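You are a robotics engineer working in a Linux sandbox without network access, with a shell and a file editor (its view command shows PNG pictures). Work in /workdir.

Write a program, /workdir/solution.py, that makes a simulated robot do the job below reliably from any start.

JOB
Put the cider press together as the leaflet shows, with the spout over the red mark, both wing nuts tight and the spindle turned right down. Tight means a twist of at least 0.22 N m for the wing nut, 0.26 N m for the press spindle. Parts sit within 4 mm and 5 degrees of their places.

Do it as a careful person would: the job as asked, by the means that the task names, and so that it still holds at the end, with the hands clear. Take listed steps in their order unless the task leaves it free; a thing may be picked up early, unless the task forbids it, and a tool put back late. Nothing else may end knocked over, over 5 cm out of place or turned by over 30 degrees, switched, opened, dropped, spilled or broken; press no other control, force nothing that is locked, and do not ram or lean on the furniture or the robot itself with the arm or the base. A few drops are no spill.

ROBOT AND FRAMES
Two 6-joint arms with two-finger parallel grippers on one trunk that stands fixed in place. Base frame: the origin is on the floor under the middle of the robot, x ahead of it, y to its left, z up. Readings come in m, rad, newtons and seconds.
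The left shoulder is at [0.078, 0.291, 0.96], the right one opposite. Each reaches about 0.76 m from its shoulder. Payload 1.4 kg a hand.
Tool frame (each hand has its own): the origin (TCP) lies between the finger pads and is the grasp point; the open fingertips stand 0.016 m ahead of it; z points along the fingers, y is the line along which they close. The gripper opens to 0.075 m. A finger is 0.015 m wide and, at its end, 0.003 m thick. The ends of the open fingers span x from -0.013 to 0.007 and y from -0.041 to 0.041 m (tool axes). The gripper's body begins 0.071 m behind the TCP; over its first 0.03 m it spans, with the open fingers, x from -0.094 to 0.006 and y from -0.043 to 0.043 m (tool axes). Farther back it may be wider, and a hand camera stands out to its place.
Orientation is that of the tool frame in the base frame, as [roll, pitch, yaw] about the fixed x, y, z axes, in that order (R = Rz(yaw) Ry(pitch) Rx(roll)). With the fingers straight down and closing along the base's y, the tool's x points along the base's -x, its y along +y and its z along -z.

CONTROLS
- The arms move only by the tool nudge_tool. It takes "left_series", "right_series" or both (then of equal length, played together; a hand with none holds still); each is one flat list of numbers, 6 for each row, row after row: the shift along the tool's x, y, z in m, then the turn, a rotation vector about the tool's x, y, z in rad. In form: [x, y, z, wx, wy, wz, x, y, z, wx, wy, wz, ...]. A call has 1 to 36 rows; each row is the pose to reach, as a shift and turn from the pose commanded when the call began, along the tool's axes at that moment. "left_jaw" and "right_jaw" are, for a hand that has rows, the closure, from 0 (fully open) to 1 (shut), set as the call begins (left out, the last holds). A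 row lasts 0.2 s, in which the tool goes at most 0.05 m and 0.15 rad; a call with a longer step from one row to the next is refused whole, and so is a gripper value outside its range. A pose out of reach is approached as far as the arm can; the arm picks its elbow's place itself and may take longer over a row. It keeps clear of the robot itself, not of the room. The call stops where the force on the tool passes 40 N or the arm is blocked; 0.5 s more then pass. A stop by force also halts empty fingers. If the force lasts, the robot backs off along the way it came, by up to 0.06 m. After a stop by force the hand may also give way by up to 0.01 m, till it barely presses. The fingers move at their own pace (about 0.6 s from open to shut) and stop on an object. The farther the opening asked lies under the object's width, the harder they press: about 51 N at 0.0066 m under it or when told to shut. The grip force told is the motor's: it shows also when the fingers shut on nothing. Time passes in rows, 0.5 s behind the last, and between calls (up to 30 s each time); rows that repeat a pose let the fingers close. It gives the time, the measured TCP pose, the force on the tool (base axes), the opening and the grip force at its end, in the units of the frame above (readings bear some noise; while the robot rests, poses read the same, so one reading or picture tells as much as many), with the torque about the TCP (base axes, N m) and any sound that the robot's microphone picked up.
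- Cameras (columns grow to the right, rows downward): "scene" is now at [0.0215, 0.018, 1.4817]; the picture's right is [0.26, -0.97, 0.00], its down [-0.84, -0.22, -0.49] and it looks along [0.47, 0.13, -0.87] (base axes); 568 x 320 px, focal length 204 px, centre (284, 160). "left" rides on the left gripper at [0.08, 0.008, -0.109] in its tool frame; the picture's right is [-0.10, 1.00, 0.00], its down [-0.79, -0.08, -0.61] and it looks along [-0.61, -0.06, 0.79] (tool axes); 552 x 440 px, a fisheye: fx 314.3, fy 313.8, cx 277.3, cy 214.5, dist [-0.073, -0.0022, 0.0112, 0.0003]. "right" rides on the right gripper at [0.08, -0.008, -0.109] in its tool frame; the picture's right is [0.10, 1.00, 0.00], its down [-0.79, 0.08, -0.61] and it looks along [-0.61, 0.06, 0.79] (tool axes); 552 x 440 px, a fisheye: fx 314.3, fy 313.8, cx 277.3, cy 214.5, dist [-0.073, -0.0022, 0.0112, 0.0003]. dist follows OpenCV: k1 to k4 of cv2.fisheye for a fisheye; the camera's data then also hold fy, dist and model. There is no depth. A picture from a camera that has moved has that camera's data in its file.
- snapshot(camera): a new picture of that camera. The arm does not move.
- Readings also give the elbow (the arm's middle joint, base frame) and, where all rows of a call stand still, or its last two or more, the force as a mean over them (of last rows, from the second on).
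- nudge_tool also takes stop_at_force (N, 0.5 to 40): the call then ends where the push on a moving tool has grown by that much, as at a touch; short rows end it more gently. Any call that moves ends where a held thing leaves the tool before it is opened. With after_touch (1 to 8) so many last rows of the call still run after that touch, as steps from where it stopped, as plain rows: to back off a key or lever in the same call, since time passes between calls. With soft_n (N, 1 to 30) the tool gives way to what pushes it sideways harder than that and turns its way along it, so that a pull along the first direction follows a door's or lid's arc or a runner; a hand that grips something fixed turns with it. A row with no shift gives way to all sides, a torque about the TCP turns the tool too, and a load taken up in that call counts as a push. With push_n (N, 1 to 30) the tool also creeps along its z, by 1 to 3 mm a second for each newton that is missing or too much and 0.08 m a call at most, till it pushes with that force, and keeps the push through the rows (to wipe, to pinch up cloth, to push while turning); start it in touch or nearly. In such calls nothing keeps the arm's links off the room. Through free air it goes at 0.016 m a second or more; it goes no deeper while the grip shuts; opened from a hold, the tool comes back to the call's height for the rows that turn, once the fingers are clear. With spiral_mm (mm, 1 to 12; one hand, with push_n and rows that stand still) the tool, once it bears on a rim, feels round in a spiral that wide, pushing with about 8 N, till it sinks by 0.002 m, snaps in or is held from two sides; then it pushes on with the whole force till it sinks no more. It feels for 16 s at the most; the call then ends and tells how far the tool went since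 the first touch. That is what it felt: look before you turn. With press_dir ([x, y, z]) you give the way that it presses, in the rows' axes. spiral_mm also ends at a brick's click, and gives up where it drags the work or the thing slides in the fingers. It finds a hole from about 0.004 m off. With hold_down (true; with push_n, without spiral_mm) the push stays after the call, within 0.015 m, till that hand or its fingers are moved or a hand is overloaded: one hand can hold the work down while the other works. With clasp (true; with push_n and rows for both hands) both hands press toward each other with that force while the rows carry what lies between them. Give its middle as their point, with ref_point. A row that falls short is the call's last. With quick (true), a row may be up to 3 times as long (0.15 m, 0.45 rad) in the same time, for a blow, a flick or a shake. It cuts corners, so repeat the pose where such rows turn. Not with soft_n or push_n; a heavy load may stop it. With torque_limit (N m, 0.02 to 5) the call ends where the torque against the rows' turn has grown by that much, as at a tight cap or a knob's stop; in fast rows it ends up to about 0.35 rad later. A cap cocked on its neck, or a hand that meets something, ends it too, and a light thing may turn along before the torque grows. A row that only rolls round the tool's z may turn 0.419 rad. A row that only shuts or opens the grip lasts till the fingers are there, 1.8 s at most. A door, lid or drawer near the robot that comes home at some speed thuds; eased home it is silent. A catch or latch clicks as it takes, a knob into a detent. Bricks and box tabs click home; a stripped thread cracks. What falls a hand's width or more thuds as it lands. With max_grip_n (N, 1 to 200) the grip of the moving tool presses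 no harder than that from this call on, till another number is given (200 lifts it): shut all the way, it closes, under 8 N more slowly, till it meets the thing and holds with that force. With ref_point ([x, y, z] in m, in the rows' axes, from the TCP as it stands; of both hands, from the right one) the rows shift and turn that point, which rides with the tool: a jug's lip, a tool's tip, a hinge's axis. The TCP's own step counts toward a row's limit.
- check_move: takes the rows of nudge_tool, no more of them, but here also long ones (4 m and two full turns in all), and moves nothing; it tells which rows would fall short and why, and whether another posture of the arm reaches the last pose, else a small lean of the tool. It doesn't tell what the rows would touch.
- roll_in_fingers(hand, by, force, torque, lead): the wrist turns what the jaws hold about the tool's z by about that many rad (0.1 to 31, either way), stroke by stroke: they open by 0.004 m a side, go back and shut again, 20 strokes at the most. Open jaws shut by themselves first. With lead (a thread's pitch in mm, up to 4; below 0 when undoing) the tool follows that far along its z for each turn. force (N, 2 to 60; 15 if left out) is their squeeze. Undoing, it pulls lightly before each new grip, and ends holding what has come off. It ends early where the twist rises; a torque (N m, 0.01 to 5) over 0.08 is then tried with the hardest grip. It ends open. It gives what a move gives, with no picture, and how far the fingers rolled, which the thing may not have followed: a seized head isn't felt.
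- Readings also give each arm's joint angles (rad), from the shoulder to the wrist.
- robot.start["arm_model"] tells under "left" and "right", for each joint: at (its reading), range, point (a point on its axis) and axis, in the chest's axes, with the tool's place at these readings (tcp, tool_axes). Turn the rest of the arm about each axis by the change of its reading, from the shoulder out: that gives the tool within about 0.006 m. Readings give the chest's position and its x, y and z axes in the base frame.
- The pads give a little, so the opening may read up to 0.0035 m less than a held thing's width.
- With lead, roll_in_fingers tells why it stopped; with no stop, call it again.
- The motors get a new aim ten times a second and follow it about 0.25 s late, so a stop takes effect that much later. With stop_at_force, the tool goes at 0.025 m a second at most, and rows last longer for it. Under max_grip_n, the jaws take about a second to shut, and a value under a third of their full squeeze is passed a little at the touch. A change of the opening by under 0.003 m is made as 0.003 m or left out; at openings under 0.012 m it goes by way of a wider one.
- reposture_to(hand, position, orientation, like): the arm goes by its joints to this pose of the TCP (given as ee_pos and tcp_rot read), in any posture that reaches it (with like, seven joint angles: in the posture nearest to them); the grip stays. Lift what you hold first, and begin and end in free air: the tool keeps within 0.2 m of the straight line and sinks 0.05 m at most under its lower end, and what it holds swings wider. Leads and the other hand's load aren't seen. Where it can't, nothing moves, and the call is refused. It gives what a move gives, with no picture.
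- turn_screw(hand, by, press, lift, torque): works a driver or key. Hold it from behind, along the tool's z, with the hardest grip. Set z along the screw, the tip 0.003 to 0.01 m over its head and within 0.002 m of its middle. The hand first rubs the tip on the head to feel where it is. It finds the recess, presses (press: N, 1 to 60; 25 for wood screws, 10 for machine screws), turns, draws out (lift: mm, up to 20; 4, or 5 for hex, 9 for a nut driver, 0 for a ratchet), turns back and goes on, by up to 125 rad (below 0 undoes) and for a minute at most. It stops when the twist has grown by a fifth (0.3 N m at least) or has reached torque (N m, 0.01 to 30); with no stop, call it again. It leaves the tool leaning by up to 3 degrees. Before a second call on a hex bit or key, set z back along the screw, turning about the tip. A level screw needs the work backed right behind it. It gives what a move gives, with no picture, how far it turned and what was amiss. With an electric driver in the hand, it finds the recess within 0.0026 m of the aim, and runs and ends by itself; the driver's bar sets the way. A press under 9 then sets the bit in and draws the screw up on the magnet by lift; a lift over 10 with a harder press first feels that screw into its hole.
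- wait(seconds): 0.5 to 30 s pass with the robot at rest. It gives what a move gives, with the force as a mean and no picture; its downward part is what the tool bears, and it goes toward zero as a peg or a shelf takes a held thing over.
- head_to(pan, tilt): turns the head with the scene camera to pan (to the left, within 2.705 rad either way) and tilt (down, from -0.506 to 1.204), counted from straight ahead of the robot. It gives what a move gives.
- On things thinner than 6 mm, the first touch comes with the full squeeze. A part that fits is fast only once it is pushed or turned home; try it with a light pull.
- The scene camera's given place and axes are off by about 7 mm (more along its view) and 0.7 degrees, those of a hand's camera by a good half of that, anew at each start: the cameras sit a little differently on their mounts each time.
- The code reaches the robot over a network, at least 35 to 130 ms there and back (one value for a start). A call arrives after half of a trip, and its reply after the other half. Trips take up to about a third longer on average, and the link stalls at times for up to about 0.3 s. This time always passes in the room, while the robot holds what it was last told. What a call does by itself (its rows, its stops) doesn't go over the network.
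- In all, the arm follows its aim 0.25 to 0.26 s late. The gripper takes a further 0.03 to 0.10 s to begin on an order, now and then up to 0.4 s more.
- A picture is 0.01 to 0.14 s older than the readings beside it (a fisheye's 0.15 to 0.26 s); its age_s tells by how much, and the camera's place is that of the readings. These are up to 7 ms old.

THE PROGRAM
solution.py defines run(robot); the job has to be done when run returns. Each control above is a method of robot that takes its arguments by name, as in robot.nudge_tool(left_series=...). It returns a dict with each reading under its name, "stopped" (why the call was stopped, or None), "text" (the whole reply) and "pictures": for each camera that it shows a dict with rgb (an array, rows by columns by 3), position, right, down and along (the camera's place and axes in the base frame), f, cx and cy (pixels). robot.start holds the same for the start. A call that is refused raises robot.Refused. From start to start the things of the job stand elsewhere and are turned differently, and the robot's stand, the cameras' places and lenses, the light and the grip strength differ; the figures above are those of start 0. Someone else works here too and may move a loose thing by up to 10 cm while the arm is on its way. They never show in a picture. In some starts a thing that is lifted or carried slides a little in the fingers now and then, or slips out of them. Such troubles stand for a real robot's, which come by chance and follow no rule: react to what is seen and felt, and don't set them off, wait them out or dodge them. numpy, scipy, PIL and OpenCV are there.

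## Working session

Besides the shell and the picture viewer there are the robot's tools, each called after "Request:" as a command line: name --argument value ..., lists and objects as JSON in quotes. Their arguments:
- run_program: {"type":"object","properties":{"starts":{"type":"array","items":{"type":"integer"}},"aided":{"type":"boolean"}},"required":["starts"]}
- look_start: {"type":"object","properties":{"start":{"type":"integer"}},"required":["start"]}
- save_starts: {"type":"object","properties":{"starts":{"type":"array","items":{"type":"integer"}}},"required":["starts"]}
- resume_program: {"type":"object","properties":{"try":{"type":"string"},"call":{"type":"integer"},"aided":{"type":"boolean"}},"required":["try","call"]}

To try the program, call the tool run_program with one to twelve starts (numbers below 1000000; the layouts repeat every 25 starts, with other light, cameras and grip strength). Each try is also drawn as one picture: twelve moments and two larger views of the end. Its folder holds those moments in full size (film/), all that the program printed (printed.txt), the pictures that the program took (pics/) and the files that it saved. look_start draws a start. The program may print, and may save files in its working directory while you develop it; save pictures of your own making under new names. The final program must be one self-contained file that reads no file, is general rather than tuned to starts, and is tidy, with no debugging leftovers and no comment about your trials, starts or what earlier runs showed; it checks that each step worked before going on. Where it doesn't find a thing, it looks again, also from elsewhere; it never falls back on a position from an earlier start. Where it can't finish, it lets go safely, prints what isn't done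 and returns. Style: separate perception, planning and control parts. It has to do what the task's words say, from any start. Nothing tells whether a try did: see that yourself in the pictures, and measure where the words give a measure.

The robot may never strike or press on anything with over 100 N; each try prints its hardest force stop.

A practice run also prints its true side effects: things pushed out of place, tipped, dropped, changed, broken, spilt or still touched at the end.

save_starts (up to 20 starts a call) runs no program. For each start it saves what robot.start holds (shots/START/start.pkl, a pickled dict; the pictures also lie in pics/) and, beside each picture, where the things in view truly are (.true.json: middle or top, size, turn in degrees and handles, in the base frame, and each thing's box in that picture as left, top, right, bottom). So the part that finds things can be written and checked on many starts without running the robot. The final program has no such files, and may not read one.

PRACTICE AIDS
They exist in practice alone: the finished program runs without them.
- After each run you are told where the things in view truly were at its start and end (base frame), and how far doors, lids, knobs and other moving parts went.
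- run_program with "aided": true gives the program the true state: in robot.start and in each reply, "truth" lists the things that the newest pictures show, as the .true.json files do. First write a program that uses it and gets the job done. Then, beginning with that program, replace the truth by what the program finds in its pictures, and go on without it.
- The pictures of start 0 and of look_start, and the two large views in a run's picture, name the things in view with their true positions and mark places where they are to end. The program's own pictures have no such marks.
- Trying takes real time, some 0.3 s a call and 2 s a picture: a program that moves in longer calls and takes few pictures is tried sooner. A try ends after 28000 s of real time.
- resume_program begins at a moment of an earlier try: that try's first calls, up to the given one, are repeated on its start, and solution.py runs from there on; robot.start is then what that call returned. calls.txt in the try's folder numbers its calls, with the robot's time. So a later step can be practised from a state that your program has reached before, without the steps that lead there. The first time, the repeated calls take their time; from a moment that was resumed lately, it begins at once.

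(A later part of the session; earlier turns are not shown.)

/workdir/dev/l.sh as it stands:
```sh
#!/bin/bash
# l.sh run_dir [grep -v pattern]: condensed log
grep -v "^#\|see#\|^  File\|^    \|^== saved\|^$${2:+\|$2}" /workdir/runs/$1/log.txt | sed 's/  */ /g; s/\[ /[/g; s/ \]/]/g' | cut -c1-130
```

Request:
run_program --starts '[100,101,104,106,107,108,112,114,116,120]' --aided true

```text
start 100: the program ran to its end; ended at 1688 s after 773 calls; force stops 0; side effects: none; picture: runs/021_start100/film.png
truly, at the start (base frame, m): press frame middle [0.294, 0.11, 0.844], turned 180.0 degrees; juice pan middle [0.302, 0.341, 0.752], turned -8.0 degrees; basket of apple pulp middle [0.606, 0.355, 0.785], turned 15.0 degrees; half-round board middle [0.253, -0.183, 0.756], turned 44.0 degrees; half-round board middle [0.461, -0.299, 0.756], turned 180.0 degrees; press block middle [0.474, -0.029, 0.751], turned -5.0 degrees; thrust pad middle [0.49, -0.231, 0.751], turned -33.0 degrees; cross beam middle [0.308, -0.029, 0.749], turned -9.0 degrees; wing nut middle [0.341, -0.313, 0.75], turned -33.0 degrees; wing nut middle [0.382, -0.246, 0.75], turned 178.0 degrees; press spindle middle [0.541, 0.179, 0.787], turned -96.0 degrees; spindle rest middle [0.541, 0.179, 0.757], turned -96.0 degrees
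truly, at the end (base frame, m): press frame middle [0.294, 0.11, 0.844], turned 180.0 degrees; juice pan middle [0.294, 0.124, 0.778], turned 180.0 degrees; basket of apple pulp middle [0.296, 0.109, 0.815], turned -28.0 degrees; half-round board middle [0.297, 0.085, 0.858], turned -180.0 degrees; press block middle [0.295, 0.109, 0.885], turned 6.0 degrees; thrust pad middle [0.294, 0.11, 0.901], turned -21.0 degrees; cross beam middle [0.294, 0.11, 0.931], turned 180.0 degrees; wing nut middle [0.396, 0.109, 0.95], turned -4.0 degrees; wing nut middle [0.192, 0.11, 0.95], turned -165.0 degrees; press spindle middle [0.294, 0.11, 0.954], turned 130.0 degrees
The press is put together, and both nuts and the spindle are tight.

start 101: the program ran to its end; ended at 1713 s after 760 calls; force stops 0; side effects: none; picture: runs/021_start101/film.png
truly, at the start (base frame, m): press frame middle [0.4, 0.234, 0.844], turned -88.0 degrees; juice pan middle [0.351, 0.551, 0.752], turned 27.0 degrees; basket of apple pulp middle [0.592, 0.341, 0.785], turned 11.0 degrees; half-round board middle [0.243, 0.014, 0.756], turned -15.0 degrees; half-round board middle [0.28, -0.145, 0.756], turned -128.0 degrees; press block middle [0.43, -0.073, 0.751], turned -56.0 degrees; thrust pad middle [0.459, -0.157, 0.751], turned 153.0 degrees; cross beam middle [0.44, 0.013, 0.749], turned 3.0 degrees; wing nut middle [0.283, -0.291, 0.75], turned -16.0 degrees; wing nut middle [0.521, -0.135, 0.75], turned -60.0 degrees; press spindle middle [0.639, -0.005, 0.752], turned -119.0 degrees
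truly, at the end (base frame, m): press frame middle [0.4, 0.234, 0.844], turned -88.0 degrees; juice pan middle [0.386, 0.233, 0.778], turned -88.0 degrees; basket of apple pulp middle [0.403, 0.235, 0.815], turned -23.0 degrees; half-round board middle [0.381, 0.233, 0.858], turned 92.0 degrees; half-round board middle [0.427, 0.237, 0.858], turned -88.0 degrees; press block middle [0.404, 0.235, 0.885], turned 95.0 degrees; thrust pad middle [0.403, 0.235, 0.901], turned -171.0 degrees; cross beam middle [0.4, 0.234, 0.931], turned -88.0 degrees; wing nut middle [0.403, 0.132, 0.95], turned 2.0 degrees; wing nut middle [0.397, 0.336, 0.95], turned -180.0 degrees; press spindle middle [0.4, 0.234, 0.954], turned 135.0 degrees
The press is put together, and both nuts and the spindle are tight.

start 104: the program ran to its end; ended at 1553 s after 643 calls; force stops 0; side effects: none; picture: runs/021_start104/film.png
truly, at the start (base frame, m): press frame middle [0.407, 0.243, 0.844], turned -93.0 degrees; juice pan middle [0.382, 0.564, 0.752], turned 142.0 degrees; basket of apple pulp middle [0.688, 0.294, 0.785], turned -148.0 degrees; half-round board middle [0.276, -0.068, 0.756], turned -132.0 degrees; half-round board middle [0.388, -0.028, 0.756], turned -91.0 degrees; press block middle [0.562, -0.062, 0.751], turned 94.0 degrees; thrust pad middle [0.407, -0.24, 0.751], turned -95.0 degrees; cross beam middle [0.402, 0.056, 0.749], turned 178.0 degrees; wing nut middle [0.449, -0.041, 0.75], turned 64.0 degrees; wing nut middle [0.473, -0.146, 0.75], turned -112.0 degrees; press spindle middle [0.594, 0.15, 0.781], turned 125.0 degrees
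truly, at the end (base frame, m): press frame middle [0.407, 0.243, 0.844], turned -93.0 degrees; juice pan middle [0.39, 0.243, 0.778], turned -93.0 degrees; basket of apple pulp middle [0.406, 0.243, 0.815], turned -133.0 degrees; half-round board middle [0.43, 0.242, 0.858], turned -94.0 degrees; half-round board middle [0.382, 0.243, 0.858], turned 86.0 degrees; press block middle [0.406, 0.244, 0.885], turned 91.0 degrees; thrust pad middle [0.407, 0.243, 0.901], turned -87.0 degrees; cross beam middle [0.406, 0.243, 0.931], turned -93.0 degrees; wing nut middle [0.402, 0.141, 0.95], turned 71.0 degrees; wing nut middle [0.412, 0.345, 0.95], turned -63.0 degrees; press spindle middle [0.406, 0.243, 0.954], turned 6.0 degrees
The press is put together, and both nuts and the spindle are tight.

start 106: the program ran to its end; ended at 1856 s after 880 calls; force stops 0; side effects: none; picture: runs/021_start106/film.png
truly, at the start (base frame, m): press frame middle [0.391, 0.208, 0.844], turned 84.0 degrees; juice pan middle [0.384, 0.537, 0.752], turned -162.0 degrees; basket of apple pulp middle [0.654, 0.39, 0.785], turned -25.0 degrees; half-round board middle [0.29, -0.163, 0.756], turned -64.0 degrees; half-round board middle [0.503, -0.045, 0.756], turned 10.0 degrees; press block middle [0.395, -0.226, 0.751], turned -45.0 degrees; thrust pad middle [0.487, -0.196, 0.751], turned -28.0 degrees; cross beam middle [0.394, 0.032, 0.749], turned 1.0 degrees; wing nut middle [0.578, -0.269, 0.75], turned 32.0 degrees; wing nut middle [0.386, -0.066, 0.75], turned -171.0 degrees; press spindle middle [0.606, 0.22, 0.781], turned -96.0 degrees; spindle rest middle [0.6, 0.147, 0.757], turned -69.0 degrees
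truly, at the end (base frame, m): press frame middle [0.391, 0.208, 0.844], turned 84.0 degrees; juice pan middle [0.407, 0.206, 0.778], turned 84.0 degrees; basket of apple pulp middle [0.391, 0.207, 0.815], turned -61.0 degrees; half-round board middle [0.416, 0.205, 0.858], turned -97.0 degrees; half-round board middle [0.367, 0.209, 0.858], turned 83.0 degrees; press block middle [0.391, 0.21, 0.885], turned 89.0 degrees; thrust pad middle [0.392, 0.209, 0.901], turned -134.0 degrees; cross beam middle [0.392, 0.207, 0.931], turned 84.0 degrees; wing nut middle [0.402, 0.309, 0.95], turned -96.0 degrees; wing nut middle [0.381, 0.106, 0.95], turned -173.0 degrees; press spindle middle [0.392, 0.207, 0.954], turned 32.0 degrees
The press is put together, and both nuts and the spindle are tight.

start 107: the program ran to its end; ended at 1850 s after 844 calls; force stops 0; side effects: none; picture: runs/021_start107/film.png
truly, at the start (base frame, m): press frame middle [0.399, 0.202, 0.844], turned -90.0 degrees; juice pan middle [0.295, 0.47, 0.752], turned -164.0 degrees; basket of apple pulp middle [0.502, 0.472, 0.785], turned 79.0 degrees; half-round board middle [0.328, -0.089, 0.756], turned -93.0 degrees; half-round board middle [0.55, -0.105, 0.756], turned -175.0 degrees; press block middle [0.425, -0.052, 0.751], turned -67.0 degrees; thrust pad middle [0.448, 0.046, 0.751], turned 0.0 degrees; cross beam middle [0.249, -0.056, 0.749], turned 80.0 degrees; wing nut middle [0.281, -0.226, 0.75], turned -115.0 degrees; wing nut middle [0.488, -0.258, 0.75], turned 119.0 degrees; press spindle middle [0.619, 0.063, 0.751], turned -12.0 degrees; spindle rest middle [0.558, 0.115, 0.757], turned -90.0 degrees
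truly, at the end (base frame, m): press frame middle [0.399, 0.202, 0.844], turned -90.0 degrees; juice pan middle [0.381, 0.203, 0.778], turned -90.0 degrees; basket of apple pulp middle [0.397, 0.202, 0.815], turned 122.0 degrees; half-round board middle [0.421, 0.203, 0.858], turned -91.0 degrees; half-round board middle [0.373, 0.201, 0.858], turned 90.0 degrees; press block middle [0.398, 0.204, 0.885], turned -86.0 degrees; thrust pad middle [0.398, 0.203, 0.901], turned 6.0 degrees; cross beam middle [0.398, 0.203, 0.931], turned 90.0 degrees; wing nut middle [0.399, 0.1, 0.95], turned -154.0 degrees; wing nut middle [0.399, 0.304, 0.95], turned -76.0 degrees; press spindle middle [0.398, 0.203, 0.954], turned -77.0 degrees
The press is put together, and both nuts and the spindle are tight.

start 108: the program ran to its end; ended at 1744 s after 757 calls; force stops 0; side effects: none; picture: runs/021_start108/film.png
truly, at the start (base frame, m): press frame middle [0.374, 0.202, 0.844], turned -99.0 degrees; juice pan middle [0.322, 0.473, 0.752], turned 105.0 degrees; basket of apple pulp middle [0.548, 0.482, 0.785], turned 59.0 degrees; half-round board middle [0.262, -0.13, 0.756], turned -50.0 degrees; half-round board middle [0.559, -0.231, 0.756], turned -105.0 degrees; press block middle [0.391, -0.093, 0.751], turned 112.0 degrees; thrust pad middle [0.479, -0.128, 0.751], turned 23.0 degrees; cross beam middle [0.433, 0.023, 0.749], turned -2.0 degrees; wing nut middle [0.357, -0.27, 0.75], turned -152.0 degrees; wing nut middle [0.488, -0.199, 0.75], turned -121.0 degrees; press spindle middle [0.608, 0.01, 0.751], turned -113.0 degrees; spindle rest middle [0.558, 0.115, 0.757], turned -90.0 degrees
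truly, at the end (base frame, m): press frame middle [0.374, 0.202, 0.844], turned -99.0 degrees; juice pan middle [0.356, 0.204, 0.778], turned -98.0 degrees; basket of apple pulp middle [0.374, 0.204, 0.815], turned -2.0 degrees; half-round board middle [0.349, 0.207, 0.858], turned 80.0 degrees; half-round board middle [0.397, 0.201, 0.858], turned -100.0 degrees; press block middle [0.374, 0.202, 0.885], turned 86.0 degrees; thrust pad middle [0.373, 0.203, 0.901], turned 72.0 degrees; cross beam middle [0.374, 0.201, 0.931], turned 81.0 degrees; wing nut middle [0.389, 0.303, 0.95], turned -115.0 degrees; wing nut middle [0.358, 0.101, 0.95], turned -9.0 degrees; press spindle middle [0.374, 0.201, 0.954], turned 17.0 degrees
The press is put together, and both nuts and the spindle are tight.

start 112: the program ran to its end; ended at 2355 s after 863 calls; force stops 0; side effects: none; picture: runs/021_start112/film.png
truly, at the start (base frame, m): press frame middle [0.455, 0.145, 0.844], turned -90.0 degrees; juice pan middle [0.362, 0.465, 0.752], turned -147.0 degrees; basket of apple pulp middle [0.604, 0.373, 0.785], turned 161.0 degrees; half-round board middle [0.273, -0.06, 0.756], turned 133.0 degrees; half-round board middle [0.305, 0.079, 0.756], turned 0.0 degrees; press block middle [0.331, -0.213, 0.751], turned -85.0 degrees; thrust pad middle [0.444, -0.086, 0.751], turned 138.0 degrees; cross beam middle [0.485, -0.033, 0.749], turned 0.0 degrees; wing nut middle [0.395, -0.283, 0.75], turned -20.0 degrees; wing nut middle [0.51, -0.097, 0.75], turned -6.0 degrees; press spindle middle [0.637, -0.128, 0.751], turned -147.0 degrees; spindle rest middle [0.608, 0.065, 0.757], turned -90.0 degrees
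truly, at the end (base frame, m): press frame middle [0.455, 0.145, 0.844], turned -90.0 degrees; juice pan middle [0.439, 0.145, 0.778], turned -90.0 degrees; basket of apple pulp middle [0.454, 0.146, 0.815], turned 118.0 degrees; half-round board middle [0.429, 0.146, 0.858], turned 89.0 degrees; half-round board middle [0.479, 0.146, 0.858], turned -91.0 degrees; press block middle [0.453, 0.145, 0.885], turned 92.0 degrees; thrust pad middle [0.452, 0.145, 0.901], turned 167.0 degrees; cross beam middle [0.454, 0.145, 0.931], turned -90.0 degrees; wing nut middle [0.455, 0.043, 0.95], turned -3.0 degrees; wing nut middle [0.454, 0.247, 0.95], turned 2.0 degrees; press spindle middle [0.637, -0.128, 0.751], turned -147.0 degrees
Giving up: the nut didn't get into its place. Not done: nut, spindle.

start 114: the program ran to its end; ended at 1636 s after 692 calls; force stops 0; side effects: none; picture: runs/021_start114/film.png
truly, at the start (base frame, m): press frame middle [0.327, 0.153, 0.844], turned 4.0 degrees; juice pan middle [0.416, 0.515, 0.752], turned -47.0 degrees; basket of apple pulp middle [0.542, 0.27, 0.785], turned -1.0 degrees; half-round board middle [0.193, -0.206, 0.756], turned 16.0 degrees; half-round board middle [0.46, -0.258, 0.756], turned 157.0 degrees; press block middle [0.504, -0.042, 0.751], turned 88.0 degrees; thrust pad middle [0.307, 0.02, 0.751], turned 170.0 degrees; cross beam middle [0.292, -0.084, 0.749], turned 2.0 degrees; wing nut middle [0.308, -0.139, 0.75], turned 25.0 degrees; wing nut middle [0.422, -0.144, 0.75], turned 22.0 degrees; press spindle middle [0.535, 0.037, 0.781], turned -2.0 degrees; spindle rest middle [0.525, 0.092, 0.757], turned -76.0 degrees
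truly, at the end (base frame, m): press frame middle [0.327, 0.153, 0.844], turned 4.0 degrees; juice pan middle [0.329, 0.137, 0.778], turned 4.0 degrees; basket of apple pulp middle [0.326, 0.153, 0.815], turned 12.0 degrees; half-round board middle [0.324, 0.177, 0.858], turned 3.0 degrees; half-round board middle [0.329, 0.129, 0.858], turned -176.0 degrees; press block middle [0.324, 0.152, 0.885], turned -176.0 degrees; cross beam middle [0.326, 0.153, 0.931], turned 4.0 degrees; wing nut middle [0.225, 0.146, 0.95], turned 49.0 degrees; wing nut middle [0.429, 0.161, 0.95], turned 81.0 degrees; press spindle middle [0.326, 0.153, 0.954], turned -177.0 degrees
The press is put together, and both nuts and the spindle are tight.

start 116: the program ran to its end; ended at 1907 s after 882 calls; force stops 0; side effects: none; picture: runs/021_start116/film.png
truly, at the start (base frame, m): press frame middle [0.455, 0.198, 0.844], turned -88.0 degrees; juice pan middle [0.431, 0.478, 0.752], turned -133.0 degrees; basket of apple pulp middle [0.7, 0.354, 0.785], turned 6.0 degrees; half-round board middle [0.321, -0.131, 0.756], turned 22.0 degrees; half-round board middle [0.35, -0.025, 0.756], turned 130.0 degrees; press block middle [0.442, -0.054, 0.751], turned -2.0 degrees; thrust pad middle [0.317, -0.201, 0.751], turned -95.0 degrees; cross beam middle [0.602, -0.116, 0.749], turned 74.0 degrees; wing nut middle [0.313, -0.311, 0.75], turned 38.0 degrees; wing nut middle [0.486, -0.197, 0.75], turned -72.0 degrees; press spindle middle [0.568, -0.003, 0.751], turned -103.0 degrees
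truly, at the end (base frame, m): press frame middle [0.454, 0.198, 0.844], turned -89.0 degrees; juice pan middle [0.438, 0.198, 0.778], turned -89.0 degrees; basket of apple pulp middle [0.453, 0.196, 0.815], turned 13.0 degrees; half-round board middle [0.429, 0.195, 0.858], turned 91.0 degrees; half-round board middle [0.477, 0.198, 0.858], turned -89.0 degrees; press block middle [0.453, 0.199, 0.885], turned 95.0 degrees; thrust pad middle [0.455, 0.199, 0.901], turned -35.0 degrees; cross beam middle [0.453, 0.197, 0.931], turned 91.0 degrees; wing nut middle [0.456, 0.096, 0.95], turned 121.0 degrees; wing nut middle [0.452, 0.3, 0.95], turned 47.0 degrees; press spindle middle [0.453, 0.197, 0.954], turned -2.0 degrees
The press is put together, and both nuts and the spindle are tight.

start 120: the program ran to its end; ended at 1578 s after 706 calls; force stops 0; side effects: none; picture: runs/021_start120/film.png
truly, at the start (base frame, m): press frame middle [0.355, 0.245, 0.844], turned -90.0 degrees; juice pan middle [0.396, 0.541, 0.752], turned -30.0 degrees; basket of apple pulp middle [0.61, 0.366, 0.785], turned -35.0 degrees; half-round board middle [0.457, -0.047, 0.756], turned -44.0 degrees; half-round board middle [0.431, -0.162, 0.756], turned 103.0 degrees; press block middle [0.322, 0.02, 0.751], turned 35.0 degrees; thrust pad middle [0.281, -0.069, 0.751], turned -18.0 degrees; cross beam middle [0.211, 0.139, 0.749], turned 100.0 degrees; wing nut middle [0.19, -0.069, 0.75], turned 50.0 degrees; wing nut middle [0.339, -0.083, 0.75], turned -112.0 degrees; press spindle middle [0.513, 0.174, 0.751], turned -109.0 degrees; spindle rest middle [0.513, 0.108, 0.757], turned -105.0 degrees
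truly, at the end (base frame, m): press frame middle [0.355, 0.245, 0.844], turned -90.0 degrees; juice pan middle [0.339, 0.244, 0.778], turned -91.0 degrees; basket of apple pulp middle [0.356, 0.245, 0.815], turned -67.0 degrees; half-round board middle [0.38, 0.246, 0.858], turned -91.0 degrees; half-round board middle [0.332, 0.244, 0.858], turned 90.0 degrees; press block middle [0.354, 0.245, 0.885], turned 92.0 degrees; thrust pad middle [0.355, 0.244, 0.901], turned -16.0 degrees; cross beam middle [0.355, 0.245, 0.931], turned -90.0 degrees; wing nut middle [0.355, 0.347, 0.95], turned -1.0 degrees; wing nut middle [0.355, 0.143, 0.95], turned -126.0 degrees; press spindle middle [0.355, 0.245, 0.954], turned 13.0 degrees
The press is put together, and both nuts and the spindle are tight.
```

```bash
cd /workdir
for s in 100 101 104 106 107 108 112 114 116 120; do echo "== $s"; dev/l.sh 021_start$s | grep "let_go\|PRINT\|!!" | sed 's/> let_go //' | cut -c1-100; done
```

```text
== 100
pan [0.8 0.5 26.4] yaw -0 tilt 0.1 TRUE [1 2 26] yaw 0 tilt 0 
basket [0. 0.5 30.2] yaw 126 tilt 0.2 TRUE [0 1 30] yaw 152 tilt 0 
board [-2.9 -0.7 102.4] yaw -2 tilt 0.1 TRUE [-3 0 102] yaw -2 tilt 0 
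board [-3. 0.5 102.4] yaw -1 tilt 0.1 TRUE [-3 1 102] yaw -1 tilt 0 
board [-0.5 0.2 102.2] yaw 180 tilt 0.1 TRUE [-1 1 102] yaw -180 tilt 0 
block [-0.4 -0.2 134.3] yaw -0 tilt 0.0 TRUE [0 1 134] yaw -180 tilt 0 
pad [-0.8 -0.8 150.1] yaw 180 tilt 0.2 TRUE [0 0 150] yaw 156 tilt 0 
beam [-0.3 -0.2 181.6] yaw -0 tilt 0.1 TRUE [-1 0 182] yaw 0 tilt 0 
nut [101.5 -0.4 206.4] yaw 102 tilt 0.2 TRUE [102 0 207] yaw -78 tilt 0 
nut [-103.2 -0.7 207.] yaw 115 tilt 0.2 TRUE [-102 1 207] yaw 115 tilt 0 
spindle [0.3 0.5 195.1] yaw -93 tilt 0.4 TRUE [0 0 195] yaw 88 tilt 0 
PRINT The press is put together, and both nuts and the spindle are tight.
== 101
pan [1. 0.6 26.6] yaw 0 tilt 0.2 TRUE [1 1 26] yaw 0 tilt 0 
basket [-0.3 0.5 30.] yaw -36 tilt 0.1 TRUE [0 1 30] yaw 65 tilt 0 
board [-0.5 -1.7 102.3] yaw 1 tilt 0.0 TRUE [0 -2 102] yaw 1 tilt 0 
PRINT Trying again: the left hand met something.
board [-226.4 -59.5 0.1] yaw 180 tilt 0.1 TRUE [-226 -59 0] yaw 180 tilt 0 
board [-1.1 0.2 102.3] yaw -180 tilt 0.1 TRUE [-1 0 102] yaw 180 tilt 0 
PRINT Trying again: the block slipped out of the fingers.
block [-0.5 -0.5 134.2] yaw 0 tilt 0.0 TRUE [-1 -1 134] yaw 180 tilt 0 
pad [-186.7 17.8 0.3] yaw -129 tilt 0.1 TRUE [-187 18 0] yaw -80 tilt 0 
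pad [-0.7 0.1 150.] yaw -135 tilt 0.2 TRUE [-1 0 150] yaw -86 tilt 0 
beam [0.8 -1.2 182.2] yaw 0 tilt 0.3 TRUE [0 0 182] yaw 0 tilt 0 
nut [102.6 -1. 207.1] yaw -165 tilt 0.3 TRUE [102 -1 207] yaw 15 tilt 0 
nut [283.4 -65.9 -0.2] yaw 145 tilt 0.2 TRUE [283 -68 0] yaw -36 tilt 0 
nut [-101.8 -0.8 207.3] yaw 74 tilt 0.2 TRUE [-102 1 207] yaw -106 tilt 0 
!! let_go: the spindle isn't where it should be
PRINT Trying again: the spindle isn't where it should be.
spindle [-0.6 -0.3 196.2] yaw -138 tilt 0.5 TRUE [0 0 195] yaw 43 tilt 0 
PRINT The press is put together, and both nuts and the spindle are tight.
== 104
pan [1.1 -1. 26.4] yaw 0 tilt 0.1 TRUE [1 -1 26] yaw -0 tilt 0 
basket [0. 0.4 30.2] yaw 162 tilt 0.2 TRUE [0 -1 30] yaw -40 tilt 0 
board [0.8 -0.3 102.2] yaw -1 tilt 0.1 TRUE [1 0 102] yaw -0 tilt 0 
board [-0.2 -1. 102.4] yaw 180 tilt 0.3 TRUE [0 -1 102] yaw 180 tilt 0 
block [-0.4 0.3 134.5] yaw -0 tilt 0.2 TRUE [-1 0 134] yaw 180 tilt 0 
pad [0.6 0.8 150.2] yaw 135 tilt 0.2 TRUE [0 0 150] yaw 2 tilt 0 
beam [-0.2 -0.3 182.2] yaw 180 tilt 0.1 TRUE [0 0 182] yaw -0 tilt 0 
nut [102.4 -0.4 206.7] yaw 61 tilt 0.1 TRUE [102 0 207] yaw 61 tilt 0 
nut [-100.1 0.7 206.9] yaw -74 tilt 0.1 TRUE [-102 0 207] yaw -73 tilt 0 
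spindle [0.5 -0.2 194.9] yaw 9 tilt 0.3 TRUE [0 -1 194] yaw -170 tilt 0 
PRINT The press is put together, and both nuts and the spindle are tight.
== 106
pan [-0.4 -0.2 26.6] yaw 0 tilt 0.1 TRUE [0 0 26] yaw 0 tilt 0 
basket [-0.8 -0.3 30.4] yaw -126 tilt 0.0 TRUE [0 0 30] yaw -145 tilt 0 
board [-1.8 -0.5 102.2] yaw 180 tilt 0.1 TRUE [-1 -1 102] yaw -180 tilt 0 
board [1.5 -0.3 102.3] yaw 0 tilt 0.1 TRUE [1 -1 102] yaw 0 tilt 0 
PRINT Trying again: the block slipped out of the fingers.
block [-315.8 69. -0.2] yaw -100 tilt 0.1 TRUE [-316 68 0] yaw -100 tilt 0 
block [0.3 -0.9 134.1] yaw 0 tilt 0.1 TRUE [0 -1 134] yaw 0 tilt 0 
pad [-317.5 81.6 0.1] yaw -146 tilt 0.1 TRUE [-317 81 0] yaw -43 tilt 0 
pad [4.3 -0.6 149.9] yaw -45 tilt 0.1 TRUE [5 0 150] yaw 57 tilt 0 
pad [236. -16.4 0.2] yaw 39 tilt 0.2 TRUE [235 -18 0] yaw 145 tilt 0 
pad [0.9 -1.2 149.8] yaw 30 tilt 0.2 TRUE [1 -2 150] yaw 138 tilt 0 
beam [-0.7 -0.6 181.6] yaw 0 tilt 0.1 TRUE [-1 -1 182] yaw 0 tilt 0 
nut [-101.8 -1.3 206.5] yaw -160 tilt 0.1 TRUE [-102 -1 207] yaw 21 tilt 0 
nut [-346.7 17.4 0.1] yaw 75 tilt 0.2 TRUE [-347 19 0] yaw 75 tilt 0 
nut [101.6 0.3 206.5] yaw 75 tilt 0.1 TRUE [102 0 207] yaw 76 tilt 0 
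spindle [117. -145. -1.1] yaw 2 tilt 1.7 TRUE [120 -140 0] yaw -177 tilt 0 
spindle [-1.3 -0.8 194.4] yaw -158 tilt 0.0 TRUE [-1 -1 194] yaw 23 tilt 0 
PRINT The press is put together, and both nuts and the spindle are tight.
== 107
PRINT Trying again: the pan isn't where it should be.
pan [-0.7 -1.4 26.4] yaw -0 tilt 0.1 TRUE [-1 -2 26] yaw 0 tilt 0 
PRINT Trying again: the basket slipped out of the fingers.
basket [-0.6 -0.7 30.] yaw 180 tilt 0.2 TRUE [0 -2 30] yaw -148 tilt 0 
board [0.7 -1.5 102.1] yaw 0 tilt 0.1 TRUE [0 -2 102] yaw 0 tilt 0 
board [330.7 -59.5 -0.] yaw -139 tilt 0.3 TRUE [330 -61 0] yaw -139 tilt 0 
board [0.5 -1.9 102.4] yaw 180 tilt 0.3 TRUE [0 -2 102] yaw 0 tilt 0 
block [-0.3 -0.3 134.1] yaw -180 tilt 0.2 TRUE [-1 -1 134] yaw 0 tilt 0 
pad [0.6 -0.8 150.4] yaw 135 tilt 0.2 TRUE [0 -1 150] yaw 92 tilt 0 
PRINT Trying again: the beam slipped out of the fingers.
beam [-0.1 -1.1 182.] yaw 180 tilt 0.1 TRUE [-1 -1 182] yaw 180 tilt 0 
nut [102.6 0.1 207.2] yaw 105 tilt 0.2 TRUE [102 -1 207] yaw -75 tilt 0 
nut [290.4 -138.4 0.2] yaw -103 tilt 0.2 TRUE [289 -140 0] yaw -104 tilt 0 
nut [-101.5 -0.3 207.] yaw -89 tilt 0.2 TRUE [-102 0 207] yaw -89 tilt 0 
PRINT Trying again: a pose is out of the left arm's reach.
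!! let_go: the spindle isn't where it should be
PRINT Trying again: the spindle isn't where it should be.
spindle [-1. 1.4 196.5] yaw -169 tilt 0.4 TRUE [-1 -1 195] yaw -173 tilt 0 
PRINT The press is put together, and both nuts and the spindle are tight.
== 108
PRINT Trying again: the left arm was stopped on its way: the arm fell short.
pan [-251.1 -61.6 0.6] yaw 96 tilt 0.2 TRUE [-250 -63 0] yaw 96 tilt 0 
PRINT Trying again: the pan slipped out of the fingers.
pan [0.5 -1.6 26.4] yaw 1 tilt 0.2 TRUE [0 -1 26] yaw 1 tilt 0 
basket [-0.7 -0.1 30.4] yaw 36 tilt 0.2 TRUE [-1 0 30] yaw 97 tilt 0 
board [-1.4 -1.7 102.5] yaw -0 tilt 0.2 TRUE [-1 -2 102] yaw -0 tilt 0 
board [-2.5 -1.1 102.4] yaw 180 tilt 0.2 TRUE [-2 -2 102] yaw 180 tilt 0 
block [0.1 -0.7 134.4] yaw -180 tilt 0.1 TRUE [0 -1 134] yaw 180 tilt 0 
pad [-1.1 -0.8 150.6] yaw -165 tilt 0.2 TRUE [-1 -1 150] yaw 167 tilt 0 
beam [0.9 0.3 182.6] yaw 180 tilt 0.2 TRUE [1 1 182] yaw 180 tilt 0 
PRINT Trying again: the nut isn't where it should be.
nut [102.2 -0.3 207.3] yaw 36 tilt 0.2 TRUE [102 0 207] yaw 36 tilt 0 
nut [-100.8 0.2 207.7] yaw -70 tilt 0.2 TRUE [-102 -1 207] yaw -69 tilt 0 
spindle [176.5 118.3 0.] yaw -77 tilt 0.2 TRUE [178 116 0] yaw -74 tilt 0 
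spindle [1.2 0.9 194.8] yaw -163 tilt 0.3 TRUE [1 0 194] yaw -161 tilt 0 
PRINT The press is put together, and both nuts and the spindle are tight.
== 112
pan [0.2 -0. 26.5] yaw -0 tilt 0.0 TRUE [0 0 26] yaw 0 tilt 0 
basket [-0.5 0.4 30.2] yaw -162 tilt 0.1 TRUE [-1 0 30] yaw -152 tilt 0 
board [-0.5 0.6 102.4] yaw -1 tilt 0.1 TRUE [0 1 102] yaw -1 tilt 0 
board [-1.2 -1.9 102.2] yaw 180 tilt 0.1 TRUE [-2 -2 102] yaw 180 tilt 0 
block [117. -169.3 0.2] yaw 88 tilt 0.1 TRUE [117 -168 0] yaw 88 tilt 0 
block [-0.3 -1.4 134.3] yaw -180 tilt 0.1 TRUE [0 -2 134] yaw 180 tilt 0 
pad [-1.2 -2.3 152.] yaw -105 tilt 1.7 TRUE [-1 -2 150] yaw -104 tilt 0 
beam [0.7 -0.3 182.6] yaw -0 tilt 0.1 TRUE [0 0 182] yaw 0 tilt 0 
nut [102.2 1.3 207.2] yaw -175 tilt 0.1 TRUE [102 0 207] yaw 5 tilt 0 
nut [151.1 -147.7 0.2] yaw 93 tilt 0.3 TRUE [151 -147 0] yaw 93 tilt 0 
nut [-107.1 -0.6 205.8] yaw 94 tilt 0.3 TRUE [-102 -1 200] yaw 92 tilt 0 
PRINT Trying again: the nut isn't where it should be.
!! survey: not found: nut
PRINT Trying again: not found: nut.
!! survey: not found: nut
PRINT Trying again: not found: nut.
!! survey: not found: nut
PRINT Trying again: not found: nut.
!! survey: not found: nut
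PRINT Trying again: not found: nut.
!! survey: not found: nut
PRINT Trying again: not found: nut.
!! survey: not found: nut
PRINT Trying again: not found: nut.
!! survey: not found: nut
PRINT Trying again: not found: nut.
!! fit: the nut didn't get into its place
PRINT Giving up: the nut didn't get into its place. Not done: nut, spindle.
== 114
pan [0.6 -0.5 26.3] yaw 0 tilt 0.2 TRUE [1 -1 26] yaw -0 tilt 0 
basket [-0.2 -0.6 30.] yaw -90 tilt 0.1 TRUE [-1 0 30] yaw 8 tilt 0 
board [-0.1 0.2 102.3] yaw -180 tilt 0.2 TRUE [-1 0 102] yaw -179 tilt 0 
PRINT Trying again: the board isn't where it should be.
PRINT Trying again: the board isn't where it should be.
PRINT Trying again: the board isn't where it should be.
PRINT Trying again: the board isn't where it should be.
PRINT Trying again: the board isn't where it should be.
PRINT Trying again: the board isn't where it should be.
board [50.7 257.7 0.8] yaw 10 tilt 0.1 TRUE [49 258 0] yaw 10 tilt 0 
board [-2.5 -1.9 106.3] yaw 0 tilt 2.2 TRUE [-1 0 102] yaw -180 tilt 0 
board [0.8 0.6 102.5] yaw 0 tilt 0.2 TRUE [1 1 102] yaw -0 tilt 0 
PRINT Trying again: the block isn't where it should be.
block [-0.7 0.1 134.2] yaw -180 tilt 0.1 TRUE [-1 0 134] yaw -179 tilt 0 
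pad [-3.8 -1.1 150.4] yaw 135 tilt 0.3 TRUE [-4 -1 150] yaw -132 tilt 0 
pad [-2.1 0.1 150.5] yaw 135 tilt 0.2 TRUE [-2 0 150] yaw -132 tilt 0 
beam [-0.9 0.3 182.3] yaw 180 tilt 0.2 TRUE [-1 0 182] yaw -0 tilt 0 
nut [-103.5 0.1 206.6] yaw -69 tilt 0.2 TRUE [-102 -1 207] yaw -69 tilt 0 
nut [101.9 -0.3 207.2] yaw 161 tilt 0.1 TRUE [102 1 207] yaw -19 tilt 0 
spindle [-1.7 -0.3 194.5] yaw 83 tilt 0.4 TRUE [-1 0 194] yaw -96 tilt 0 
PRINT The press is put together, and both nuts and the spindle are tight.
== 116
pan [-0.6 -0.3 26.3] yaw 0 tilt 0.1 TRUE [-1 0 26] yaw 0 tilt 0 
basket [0.8 0.3 30.] yaw -108 tilt 0.1 TRUE [1 -1 30] yaw 101 tilt 0 
board [0.4 -0.7 101.9] yaw 180 tilt 0.2 TRUE [2 -1 102] yaw 179 tilt 0 
board [0.1 -0. 102.4] yaw -0 tilt 0.1 TRUE [0 0 102] yaw -1 tilt 0 
block [-1.3 0.5 134.] yaw 0 tilt 0.1 TRUE [-1 0 134] yaw 180 tilt 0 
pad [-1.3 2.5 150.] yaw -0 tilt 0.2 TRUE [-1 2 150] yaw 49 tilt 0 
PRINT Trying again: the beam slipped out of the fingers.
beam [260.6 -74.4 0.1] yaw 147 tilt 0.2 TRUE [261 -76 0] yaw 147 tilt 0 
beam [0.5 -0.8 181.8] yaw 180 tilt 0.2 TRUE [1 -1 182] yaw 180 tilt 0 
nut [102. 0.4 207.2] yaw -169 tilt 0.1 TRUE [102 1 207] yaw -169 tilt 0 
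nut [326.6 -83.5 -0.4] yaw 56 tilt 0.2 TRUE [327 -82 0] yaw 56 tilt 0 
nut [-102.6 0. 206.7] yaw 101 tilt 0.2 TRUE [-102 0 207] yaw 101 tilt 0 
PRINT Trying again: the spindle calls for another grasp.
spindle [233.2 -45.3 -0.1] yaw -87 tilt 0.1 TRUE [234 -46 0] yaw -86 tilt 0 
spindle [1. -0.5 194.8] yaw -149 tilt 0.3 TRUE [1 -1 195] yaw -147 tilt 0 
PRINT The press is put together, and both nuts and the spindle are tight.
== 120
pan [1.3 0.4 26.4] yaw -0 tilt 0.2 TRUE [1 1 26] yaw 0 tilt 0 
basket [0.1 1.9 30.2] yaw 36 tilt 0.2 TRUE [0 2 30] yaw 23 tilt 0 
board [1.7 1.4 102.4] yaw -180 tilt 0.2 TRUE [1 1 102] yaw 180 tilt 0 
board [-0.3 2.4 101.9] yaw -0 tilt 0.2 TRUE [-1 3 102] yaw -1 tilt 0 
block [0.1 0.4 134.2] yaw 180 tilt 0.2 TRUE [0 0 134] yaw 180 tilt 0 
pad [0.5 0.6 150.3] yaw -165 tilt 0.2 TRUE [0 1 150] yaw 71 tilt 0 
!! line_up: the left hand met something
PRINT Trying again: the left hand met something.
beam [-58.2 205.9 0.4] yaw -167 tilt 0.2 TRUE [-58 205 0] yaw 13 tilt 0 
beam [0.2 0. 182.1] yaw -180 tilt 0.1 TRUE [0 0 182] yaw 0 tilt 0 
nut [102.2 -0.2 206.9] yaw -125 tilt 0.1 TRUE [102 0 207] yaw -125 tilt 0 
nut [-102.1 0.3 207.1] yaw -105 tilt 0.1 TRUE [-102 0 207] yaw 75 tilt 0 
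PRINT Trying again: the spindle isn't where it should be.
spindle [331.7 100. 0.5] yaw -148 tilt 0.3 TRUE [333 94 0] yaw -150 tilt 0 
spindle [-0.3 0.1 195.1] yaw -165 tilt 0.4 TRUE [0 0 194] yaw -163 tilt 0 
PRINT The press is put together, and both nuts and the spindle are tight.
```

View /workdir/runs/021_start100/film.png

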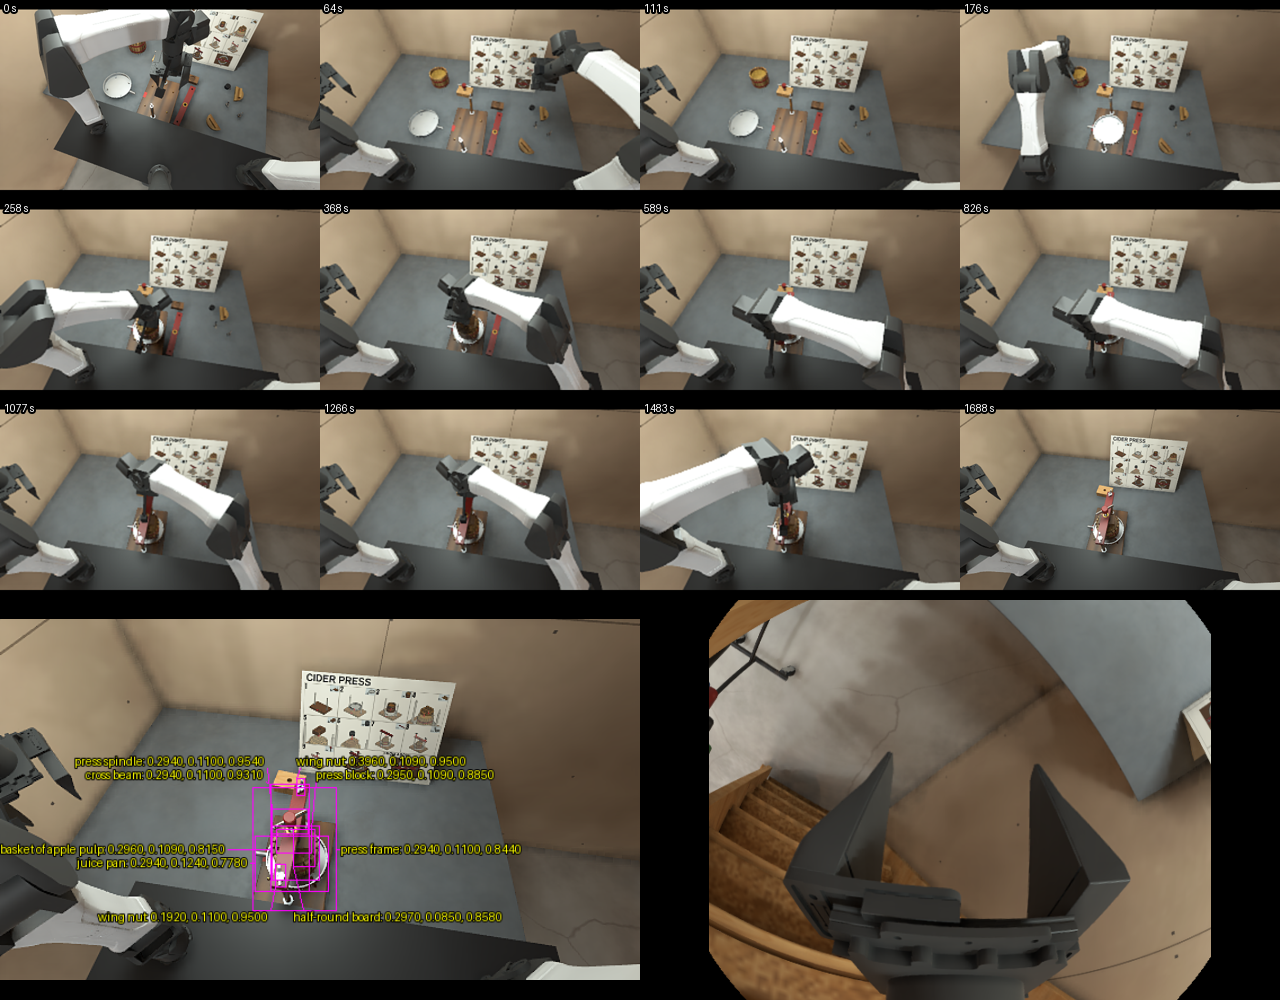

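```bash
cd /workdir && ls runs/021_start100 && ls runs/021_start100/pics | head -5 && ls runs/021_start100/pics | wc -l && du -sh runs && df -h . | tail -1; cat dev/truth.py; grep -n "TRUE" runs/021_start100/log.txt | tail -3
```

```text
calls.txt
film
film.png
log.txt
ov
pics
printed.txt
solution.py
state
000_left.json
000_left.png
000_right.json
000_right.png
000_scene.json
314
2.0G	runs
/dev/vda        252G  3.4G   78G   5% /
NAMES={'press frame':'frame','juice pan':'pan','basket of apple pulp':'basket','half-round board':'board','press block':'block','thrust pad':'pad','cross beam':'beam','wing nut':'nut','press spindle':'spindle','spindle rest':'rest','leaflet':'leaflet'}
def true_pose(t):
    n=NAMES[t['name']]; T=upright(*t['centre'],np.radians(t['yaw']))@shift(z=-t['size'][2]/2)
    if n=='pan': T=T@shift(0,0.016)
    if n=='board': T=T@shift(0,-0.023)
    if n=='leaflet': T=T@shift(0,-0.0965)
    return n,T
def true_pose(t):
    n=NAMES[t['name']]; T=upright(*t['centre'],np.radians(t['yaw']))@shift(z=-t['size'][2]/2)
    if n=='pan': T=T@shift(0,0.016)
    if n=='board': T=T@shift(0,-0.023)
    if n=='leaflet': T=T@shift(0,-0.0965)
    if n=='spindle' and t['tilt']>30: T=upright(*t['centre'],np.radians(t['yaw']))@turn(EX,np.radians(t['tilt'])*SPINDLE_SIGN)@shift(z=-0.041)
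    return n,T
SPINDLE_SIGN=1
978:> see_screw [ -0.   -0.4 175.2] yaw -107 tilt 0.1 TRUE [  0   0 175] yaw 72 tilt 0 
990:> see_screw [ -0.   -0.5 174.1] yaw 155 tilt 0.1 TRUE [  0   0 173] yaw -24 tilt 0 
1001:> see_screw [ -0.3  -0.2 173.8] yaw 137 tilt 0.2 TRUE [  0   0 173] yaw -44 tilt 0 
```

```bash
cd /workdir && awk '/let_go spindle/{f=1} f' runs/021_start100/log.txt | sed 's/  */ /g; s/\[ /[/g; s/ \]/]/g' | grep -v "^#" | cut -c1-170 | tail -32
```

```text
> twist 138 of 138 limit 0.17 firm False 
> stroke l w26 lean 25 run 120 
 see#713 fra0.83 lea0.77 pan0.68 bas0.56 bea0.77 res0.92 boa0.48 blo0.26 spi0.63 nut0.54 0.4s
> see_screw [0.1 -0.4 181.8] yaw 16 tilt 0.1 TRUE [0 0 181] yaw -166 tilt 0 
> twist 117 of 118 limit 0.17 firm False 
> stroke r w26 lean 40 run 110 
 see#721 fra0.74 bas0.69 bea0.86 boa0.84 blo0.37 spi0.59 pad0.73 nut0.68 nut0.75 0.5s
> see_screw [0.1 -0.4 180.3] yaw -104 tilt 0.1 TRUE [0 0 180] yaw 77 tilt 0 
> twist 108 of 108 limit 0.17 firm False 
> stroke r w26 lean 45 run 130 
 see#730 fra0.72 bea0.83 blo0.28 spi0.57 pad0.75 nut0.66 nut0.85 0.5s
> see_screw [-0.2 -0.4 178.8] yaw 150 tilt 0.1 TRUE [0 0 178] yaw -31 tilt 0 
> twist 127 of 128 limit 0.17 firm False 
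> stroke l w26 lean 25 run 130 
 see#740 fra0.74 lea0.92 pan0.71 bas0.49 bea0.71 boa0.39 blo0.23 spi0.68 nut0.44 0.4s
> see_screw [0.1 -0.3 176.9] yaw 21 tilt 0.1 TRUE [0 0 176] yaw -160 tilt 0 
> twist 128 of 128 limit 0.17 firm False 
> stroke r w26 lean 45 run 100 
 see#748 fra0.78 bas0.64 bea0.87 res0.93 boa0.71 blo0.49 spi0.57 pad0.69 nut0.68 nut0.72 0.8s
> see_screw [-0. -0.4 175.2] yaw -107 tilt 0.1 TRUE [0 0 175] yaw 72 tilt 0 
> twist 97 of 98 limit 0.17 firm False 
> stroke r w26 lean 40 run 130 
 see#757 fra0.67 bas0.56 bea0.83 blo0.49 spi0.54 pad0.68 nut0.66 nut0.80 0.7s
> see_screw [-0. -0.5 174.1] yaw 155 tilt 0.1 TRUE [0 0 173] yaw -24 tilt 0 
> twist 21 of 128 limit 0.17 firm True 
> stroke r w26 lean 40 run 50 
 see#765 fra0.76 bas0.67 bea0.84 blo0.55 spi0.60 pad0.71 nut0.66 nut0.82 0.6s
> see_screw [-0.3 -0.2 173.8] yaw 137 tilt 0.2 TRUE [0 0 173] yaw -44 tilt 0 
> twist 9 of 48 limit 0.4 firm True 
== saved fit9 call 772
> fit spindle done at 1682s real 3364 cpu 293 
PRINT The press is put together, and both nuts and the spindle are tight.
```

```bash
cd /workdir && cat dev/lib.py; for s in 100 108; do awk '/let_go block/{f=1} f' runs/021_start$s/log.txt | grep "see#\|let_go" | sed 's/.*let_go \([a-z]*\).*/[\1]/; s/.*see#\([0-9]*\).* blo0\.\([0-9]*\).*/\1:\2/' | grep -v see | tr '\n' ' '; echo; done
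```

```text
"""dev helpers: loads the production sources into this namespace"""
import glob,pickle,json,time,sys,os
for _f in sorted(glob.glob('/workdir/src/[0-9]*.py')): exec(compile(open(_f).read(),_f,'exec'))
exec(open('/workdir/dev/truth.py').read())
np.set_printoptions(precision=3,suppress=True,linewidth=170)
def overlay(pic,items,scale=2,crop=None):
    im=np.clip(255*(pic.rgb[:,:,::-1]/255.)**0.75,0,255).astype(np.uint8)
    im=cv2.resize(im,None,fx=scale,fy=scale,interpolation=cv2.INTER_CUBIC)
    for i,(shape,M) in enumerate(items):
        o=Outline(pic,shape,M,items[:i]+items[i+1:])
        if not len(o): continue
        px,n,off,w=o.match(M,1.5)
        for p,ww in zip((px+0.5)*scale-0.5,w):
            u,v=int(round(p[0])),int(round(p[1]))
            im[max(v-1,0):v+1,max(u-1,0):u+1]=(0,255,0) if ww>0.3 else (255,0,255)
    if crop is not None: im=im[int(crop[1]*scale):int(crop[3]*scale),int(crop[0]*scale):int(crop[2]*scale)]
    return im
def sheet(ims,cols,name='a.png'):
    h=max(i.shape[0] for i in ims); w=max(i.shape[1] for i in ims)
    out=np.zeros((h*((len(ims)+cols-1)//cols),w*cols,3),np.uint8)
    for k,i in enumerate(ims): out[k//cols*h:k//cols*h+i.shape[0],k%cols*w:k%cols*w+i.shape[1]]=i
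    cv2.imwrite('/workdir/view/'+name,out)
def read_tool(d,side): return pose(Rotation.from_euler('xyz',d[side+'_tcp_rot']).as_matrix(),d[side+'_ee_pos'])
def start_data(s): return pickle.load(open(f'/workdir/shots/{s%25}/start.pkl','rb'))
def start_truth(s):
    T={}
    for f in glob.glob(f'/workdir/shots/{s%25}/pics/*.true.json'):
        for t in json.load(open(f))['things']: T[t['name'],tuple(t['centre'])]=t
    return list(T.values())
def layout_world(f):
    W=World()
    for t in pickle.load(open(f,'rb')):
        n,T=true_pose(t); b=[b for b in W.all(n) if b.pose is None][0]; W.put(b,T,resting(0.001,0.01))
    for s,a in W.arms.items():
        T=shift(0.22,0.5*a.sign,1.06)@turn(EZ,0.9*a.sign)@turn(EY,np.pi-0.2); W.arm_moved(s,a.ideal_joints(T)[0],OPEN)
    return W
def load_world(W, d):
    for s, a in W.arms.items(): a.faults = d['faults'][s]
    W.mounts, W.joints, W.openings, W.head_fault, W.covariance = d['mounts'], d['joints'], d['openings'], d['head'], np.pad(d['cov'], (0, len(W.covariance) - len(d['cov'])))
    for b, v in zip(W.bodies, d['bodies']): vars(b).update(v)
    return W
def state(run,n):
    return load_world(World(),pickle.load(open(f'/workdir/runs/{run}/state/{n:03d}.pkl' if isinstance(n,int) else f'/workdir/runs/{run}/state/{n}.pkl','rb'))[0])
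def run_picture(run,n):
    """the picture of the snapshot with my call number n"""
    calls=sorted(int(os.path.basename(f)[:3]) for f in glob.glob(f'/workdir/runs/{run}/ov/*.jpg'))
    files=sorted(f for f in glob.glob(f'/workdir/runs/{run}/pics/*.json') if not os.path.basename(f).startswith('000') and 'true' not in f)
    f=files[len(files)-len(calls)+calls.index(n)]
    d=json.load(open(f)); d['rgb']=cv2.imread(f[:-5]+'.png')[:,:,::-1]
    return Picture(d)
def top_view(W,title='',s=650):
    im=np.full((int(0.85*s),int(1.15*s),3),255,np.uint8)
    def px(X): return np.stack([(0.65-X[...,1])*s,(0.9-X[...,0])*s],-1)
    for b in W.known():
        for p in px(apply(W.place_of(b),b.shape.samples[:,0])): cv2.circle(im,(int(p[0]),int(p[1])),0,(0,0,200) if b.kind=='spindle' else (0,0,0))
    for a in W.arms.values():
        c=px(a.base).astype(int); cv2.circle(im,tuple(c),4,(200,0,0),-1)
        for r in (0.4,0.6): cv2.circle(im,tuple(c),int(r*s),(220,200,200),1)
    cv2.line(im,(0,int(0.74*s)),(2000,int(0.74*s)),(0,150,0)); cv2.putText(im,title,(5,20),0,0.7,(0,0,255),2)
    return im
def truth_files(): return {int(f.split('start')[1].split('/')[0])%25:f for f in sorted(glob.glob('/workdir/runs/*/truth.pkl'))}
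[block] 185:66 189:66 191:65 193:65 195:64 199:35 [pad] 210:30 214:25 218:27 220:28 222:27 226:38 [beam] 238:29 241:27 243:38 248:46 [nut] 250:62 266:49 274:60 291:44 300:48 318:41 326:41 343:42 351:42 366:36 373:45 391:38 407:38 410:36 414:34 [nut] 421:38 430:42 439:46 448:38 455:45 462:41 471:44 480:39 487:46 496:44 504:41 513:42 521:41 529:40 538:46 547:45 554:40 563:45 570:44 577:39 584:44 593:43 602:41 610:39 618:49 622:55 626:39 628:34 631:33 633:33 638:29 [spindle] 659:24 686:25 713:26 721:37 730:28 740:23 748:49 757:49 765:55 
[block] 214:69 218:65 221:67 223:63 227:65 [pad] 240:58 244:49 246:52 248:57 252:54 [beam] 270:68 274:65 278:68 283:66 [nut] 285:75 292:64 301:69 308:78 317:67 324:63 333:68 341:67 349:73 356:64 364:62 371:66 379:61 387:62 396:69 404:65 411:61 419:55 427:63 436:67 444:58 453:68 472:59 476:60 481:47 [nut] 483:32 498:31 506:28 514:33 521:27 528:19 536:25 544:15 551:23 558:16 566:24 573:36 [spindle] 607:32 610:26 612:27 617:30 [spindle] 628:45 644:42 652:42 660:32 669:41 689:44 697:36 704:31 712:36 719:34 727:34 735:30 742:29 749:31 
```

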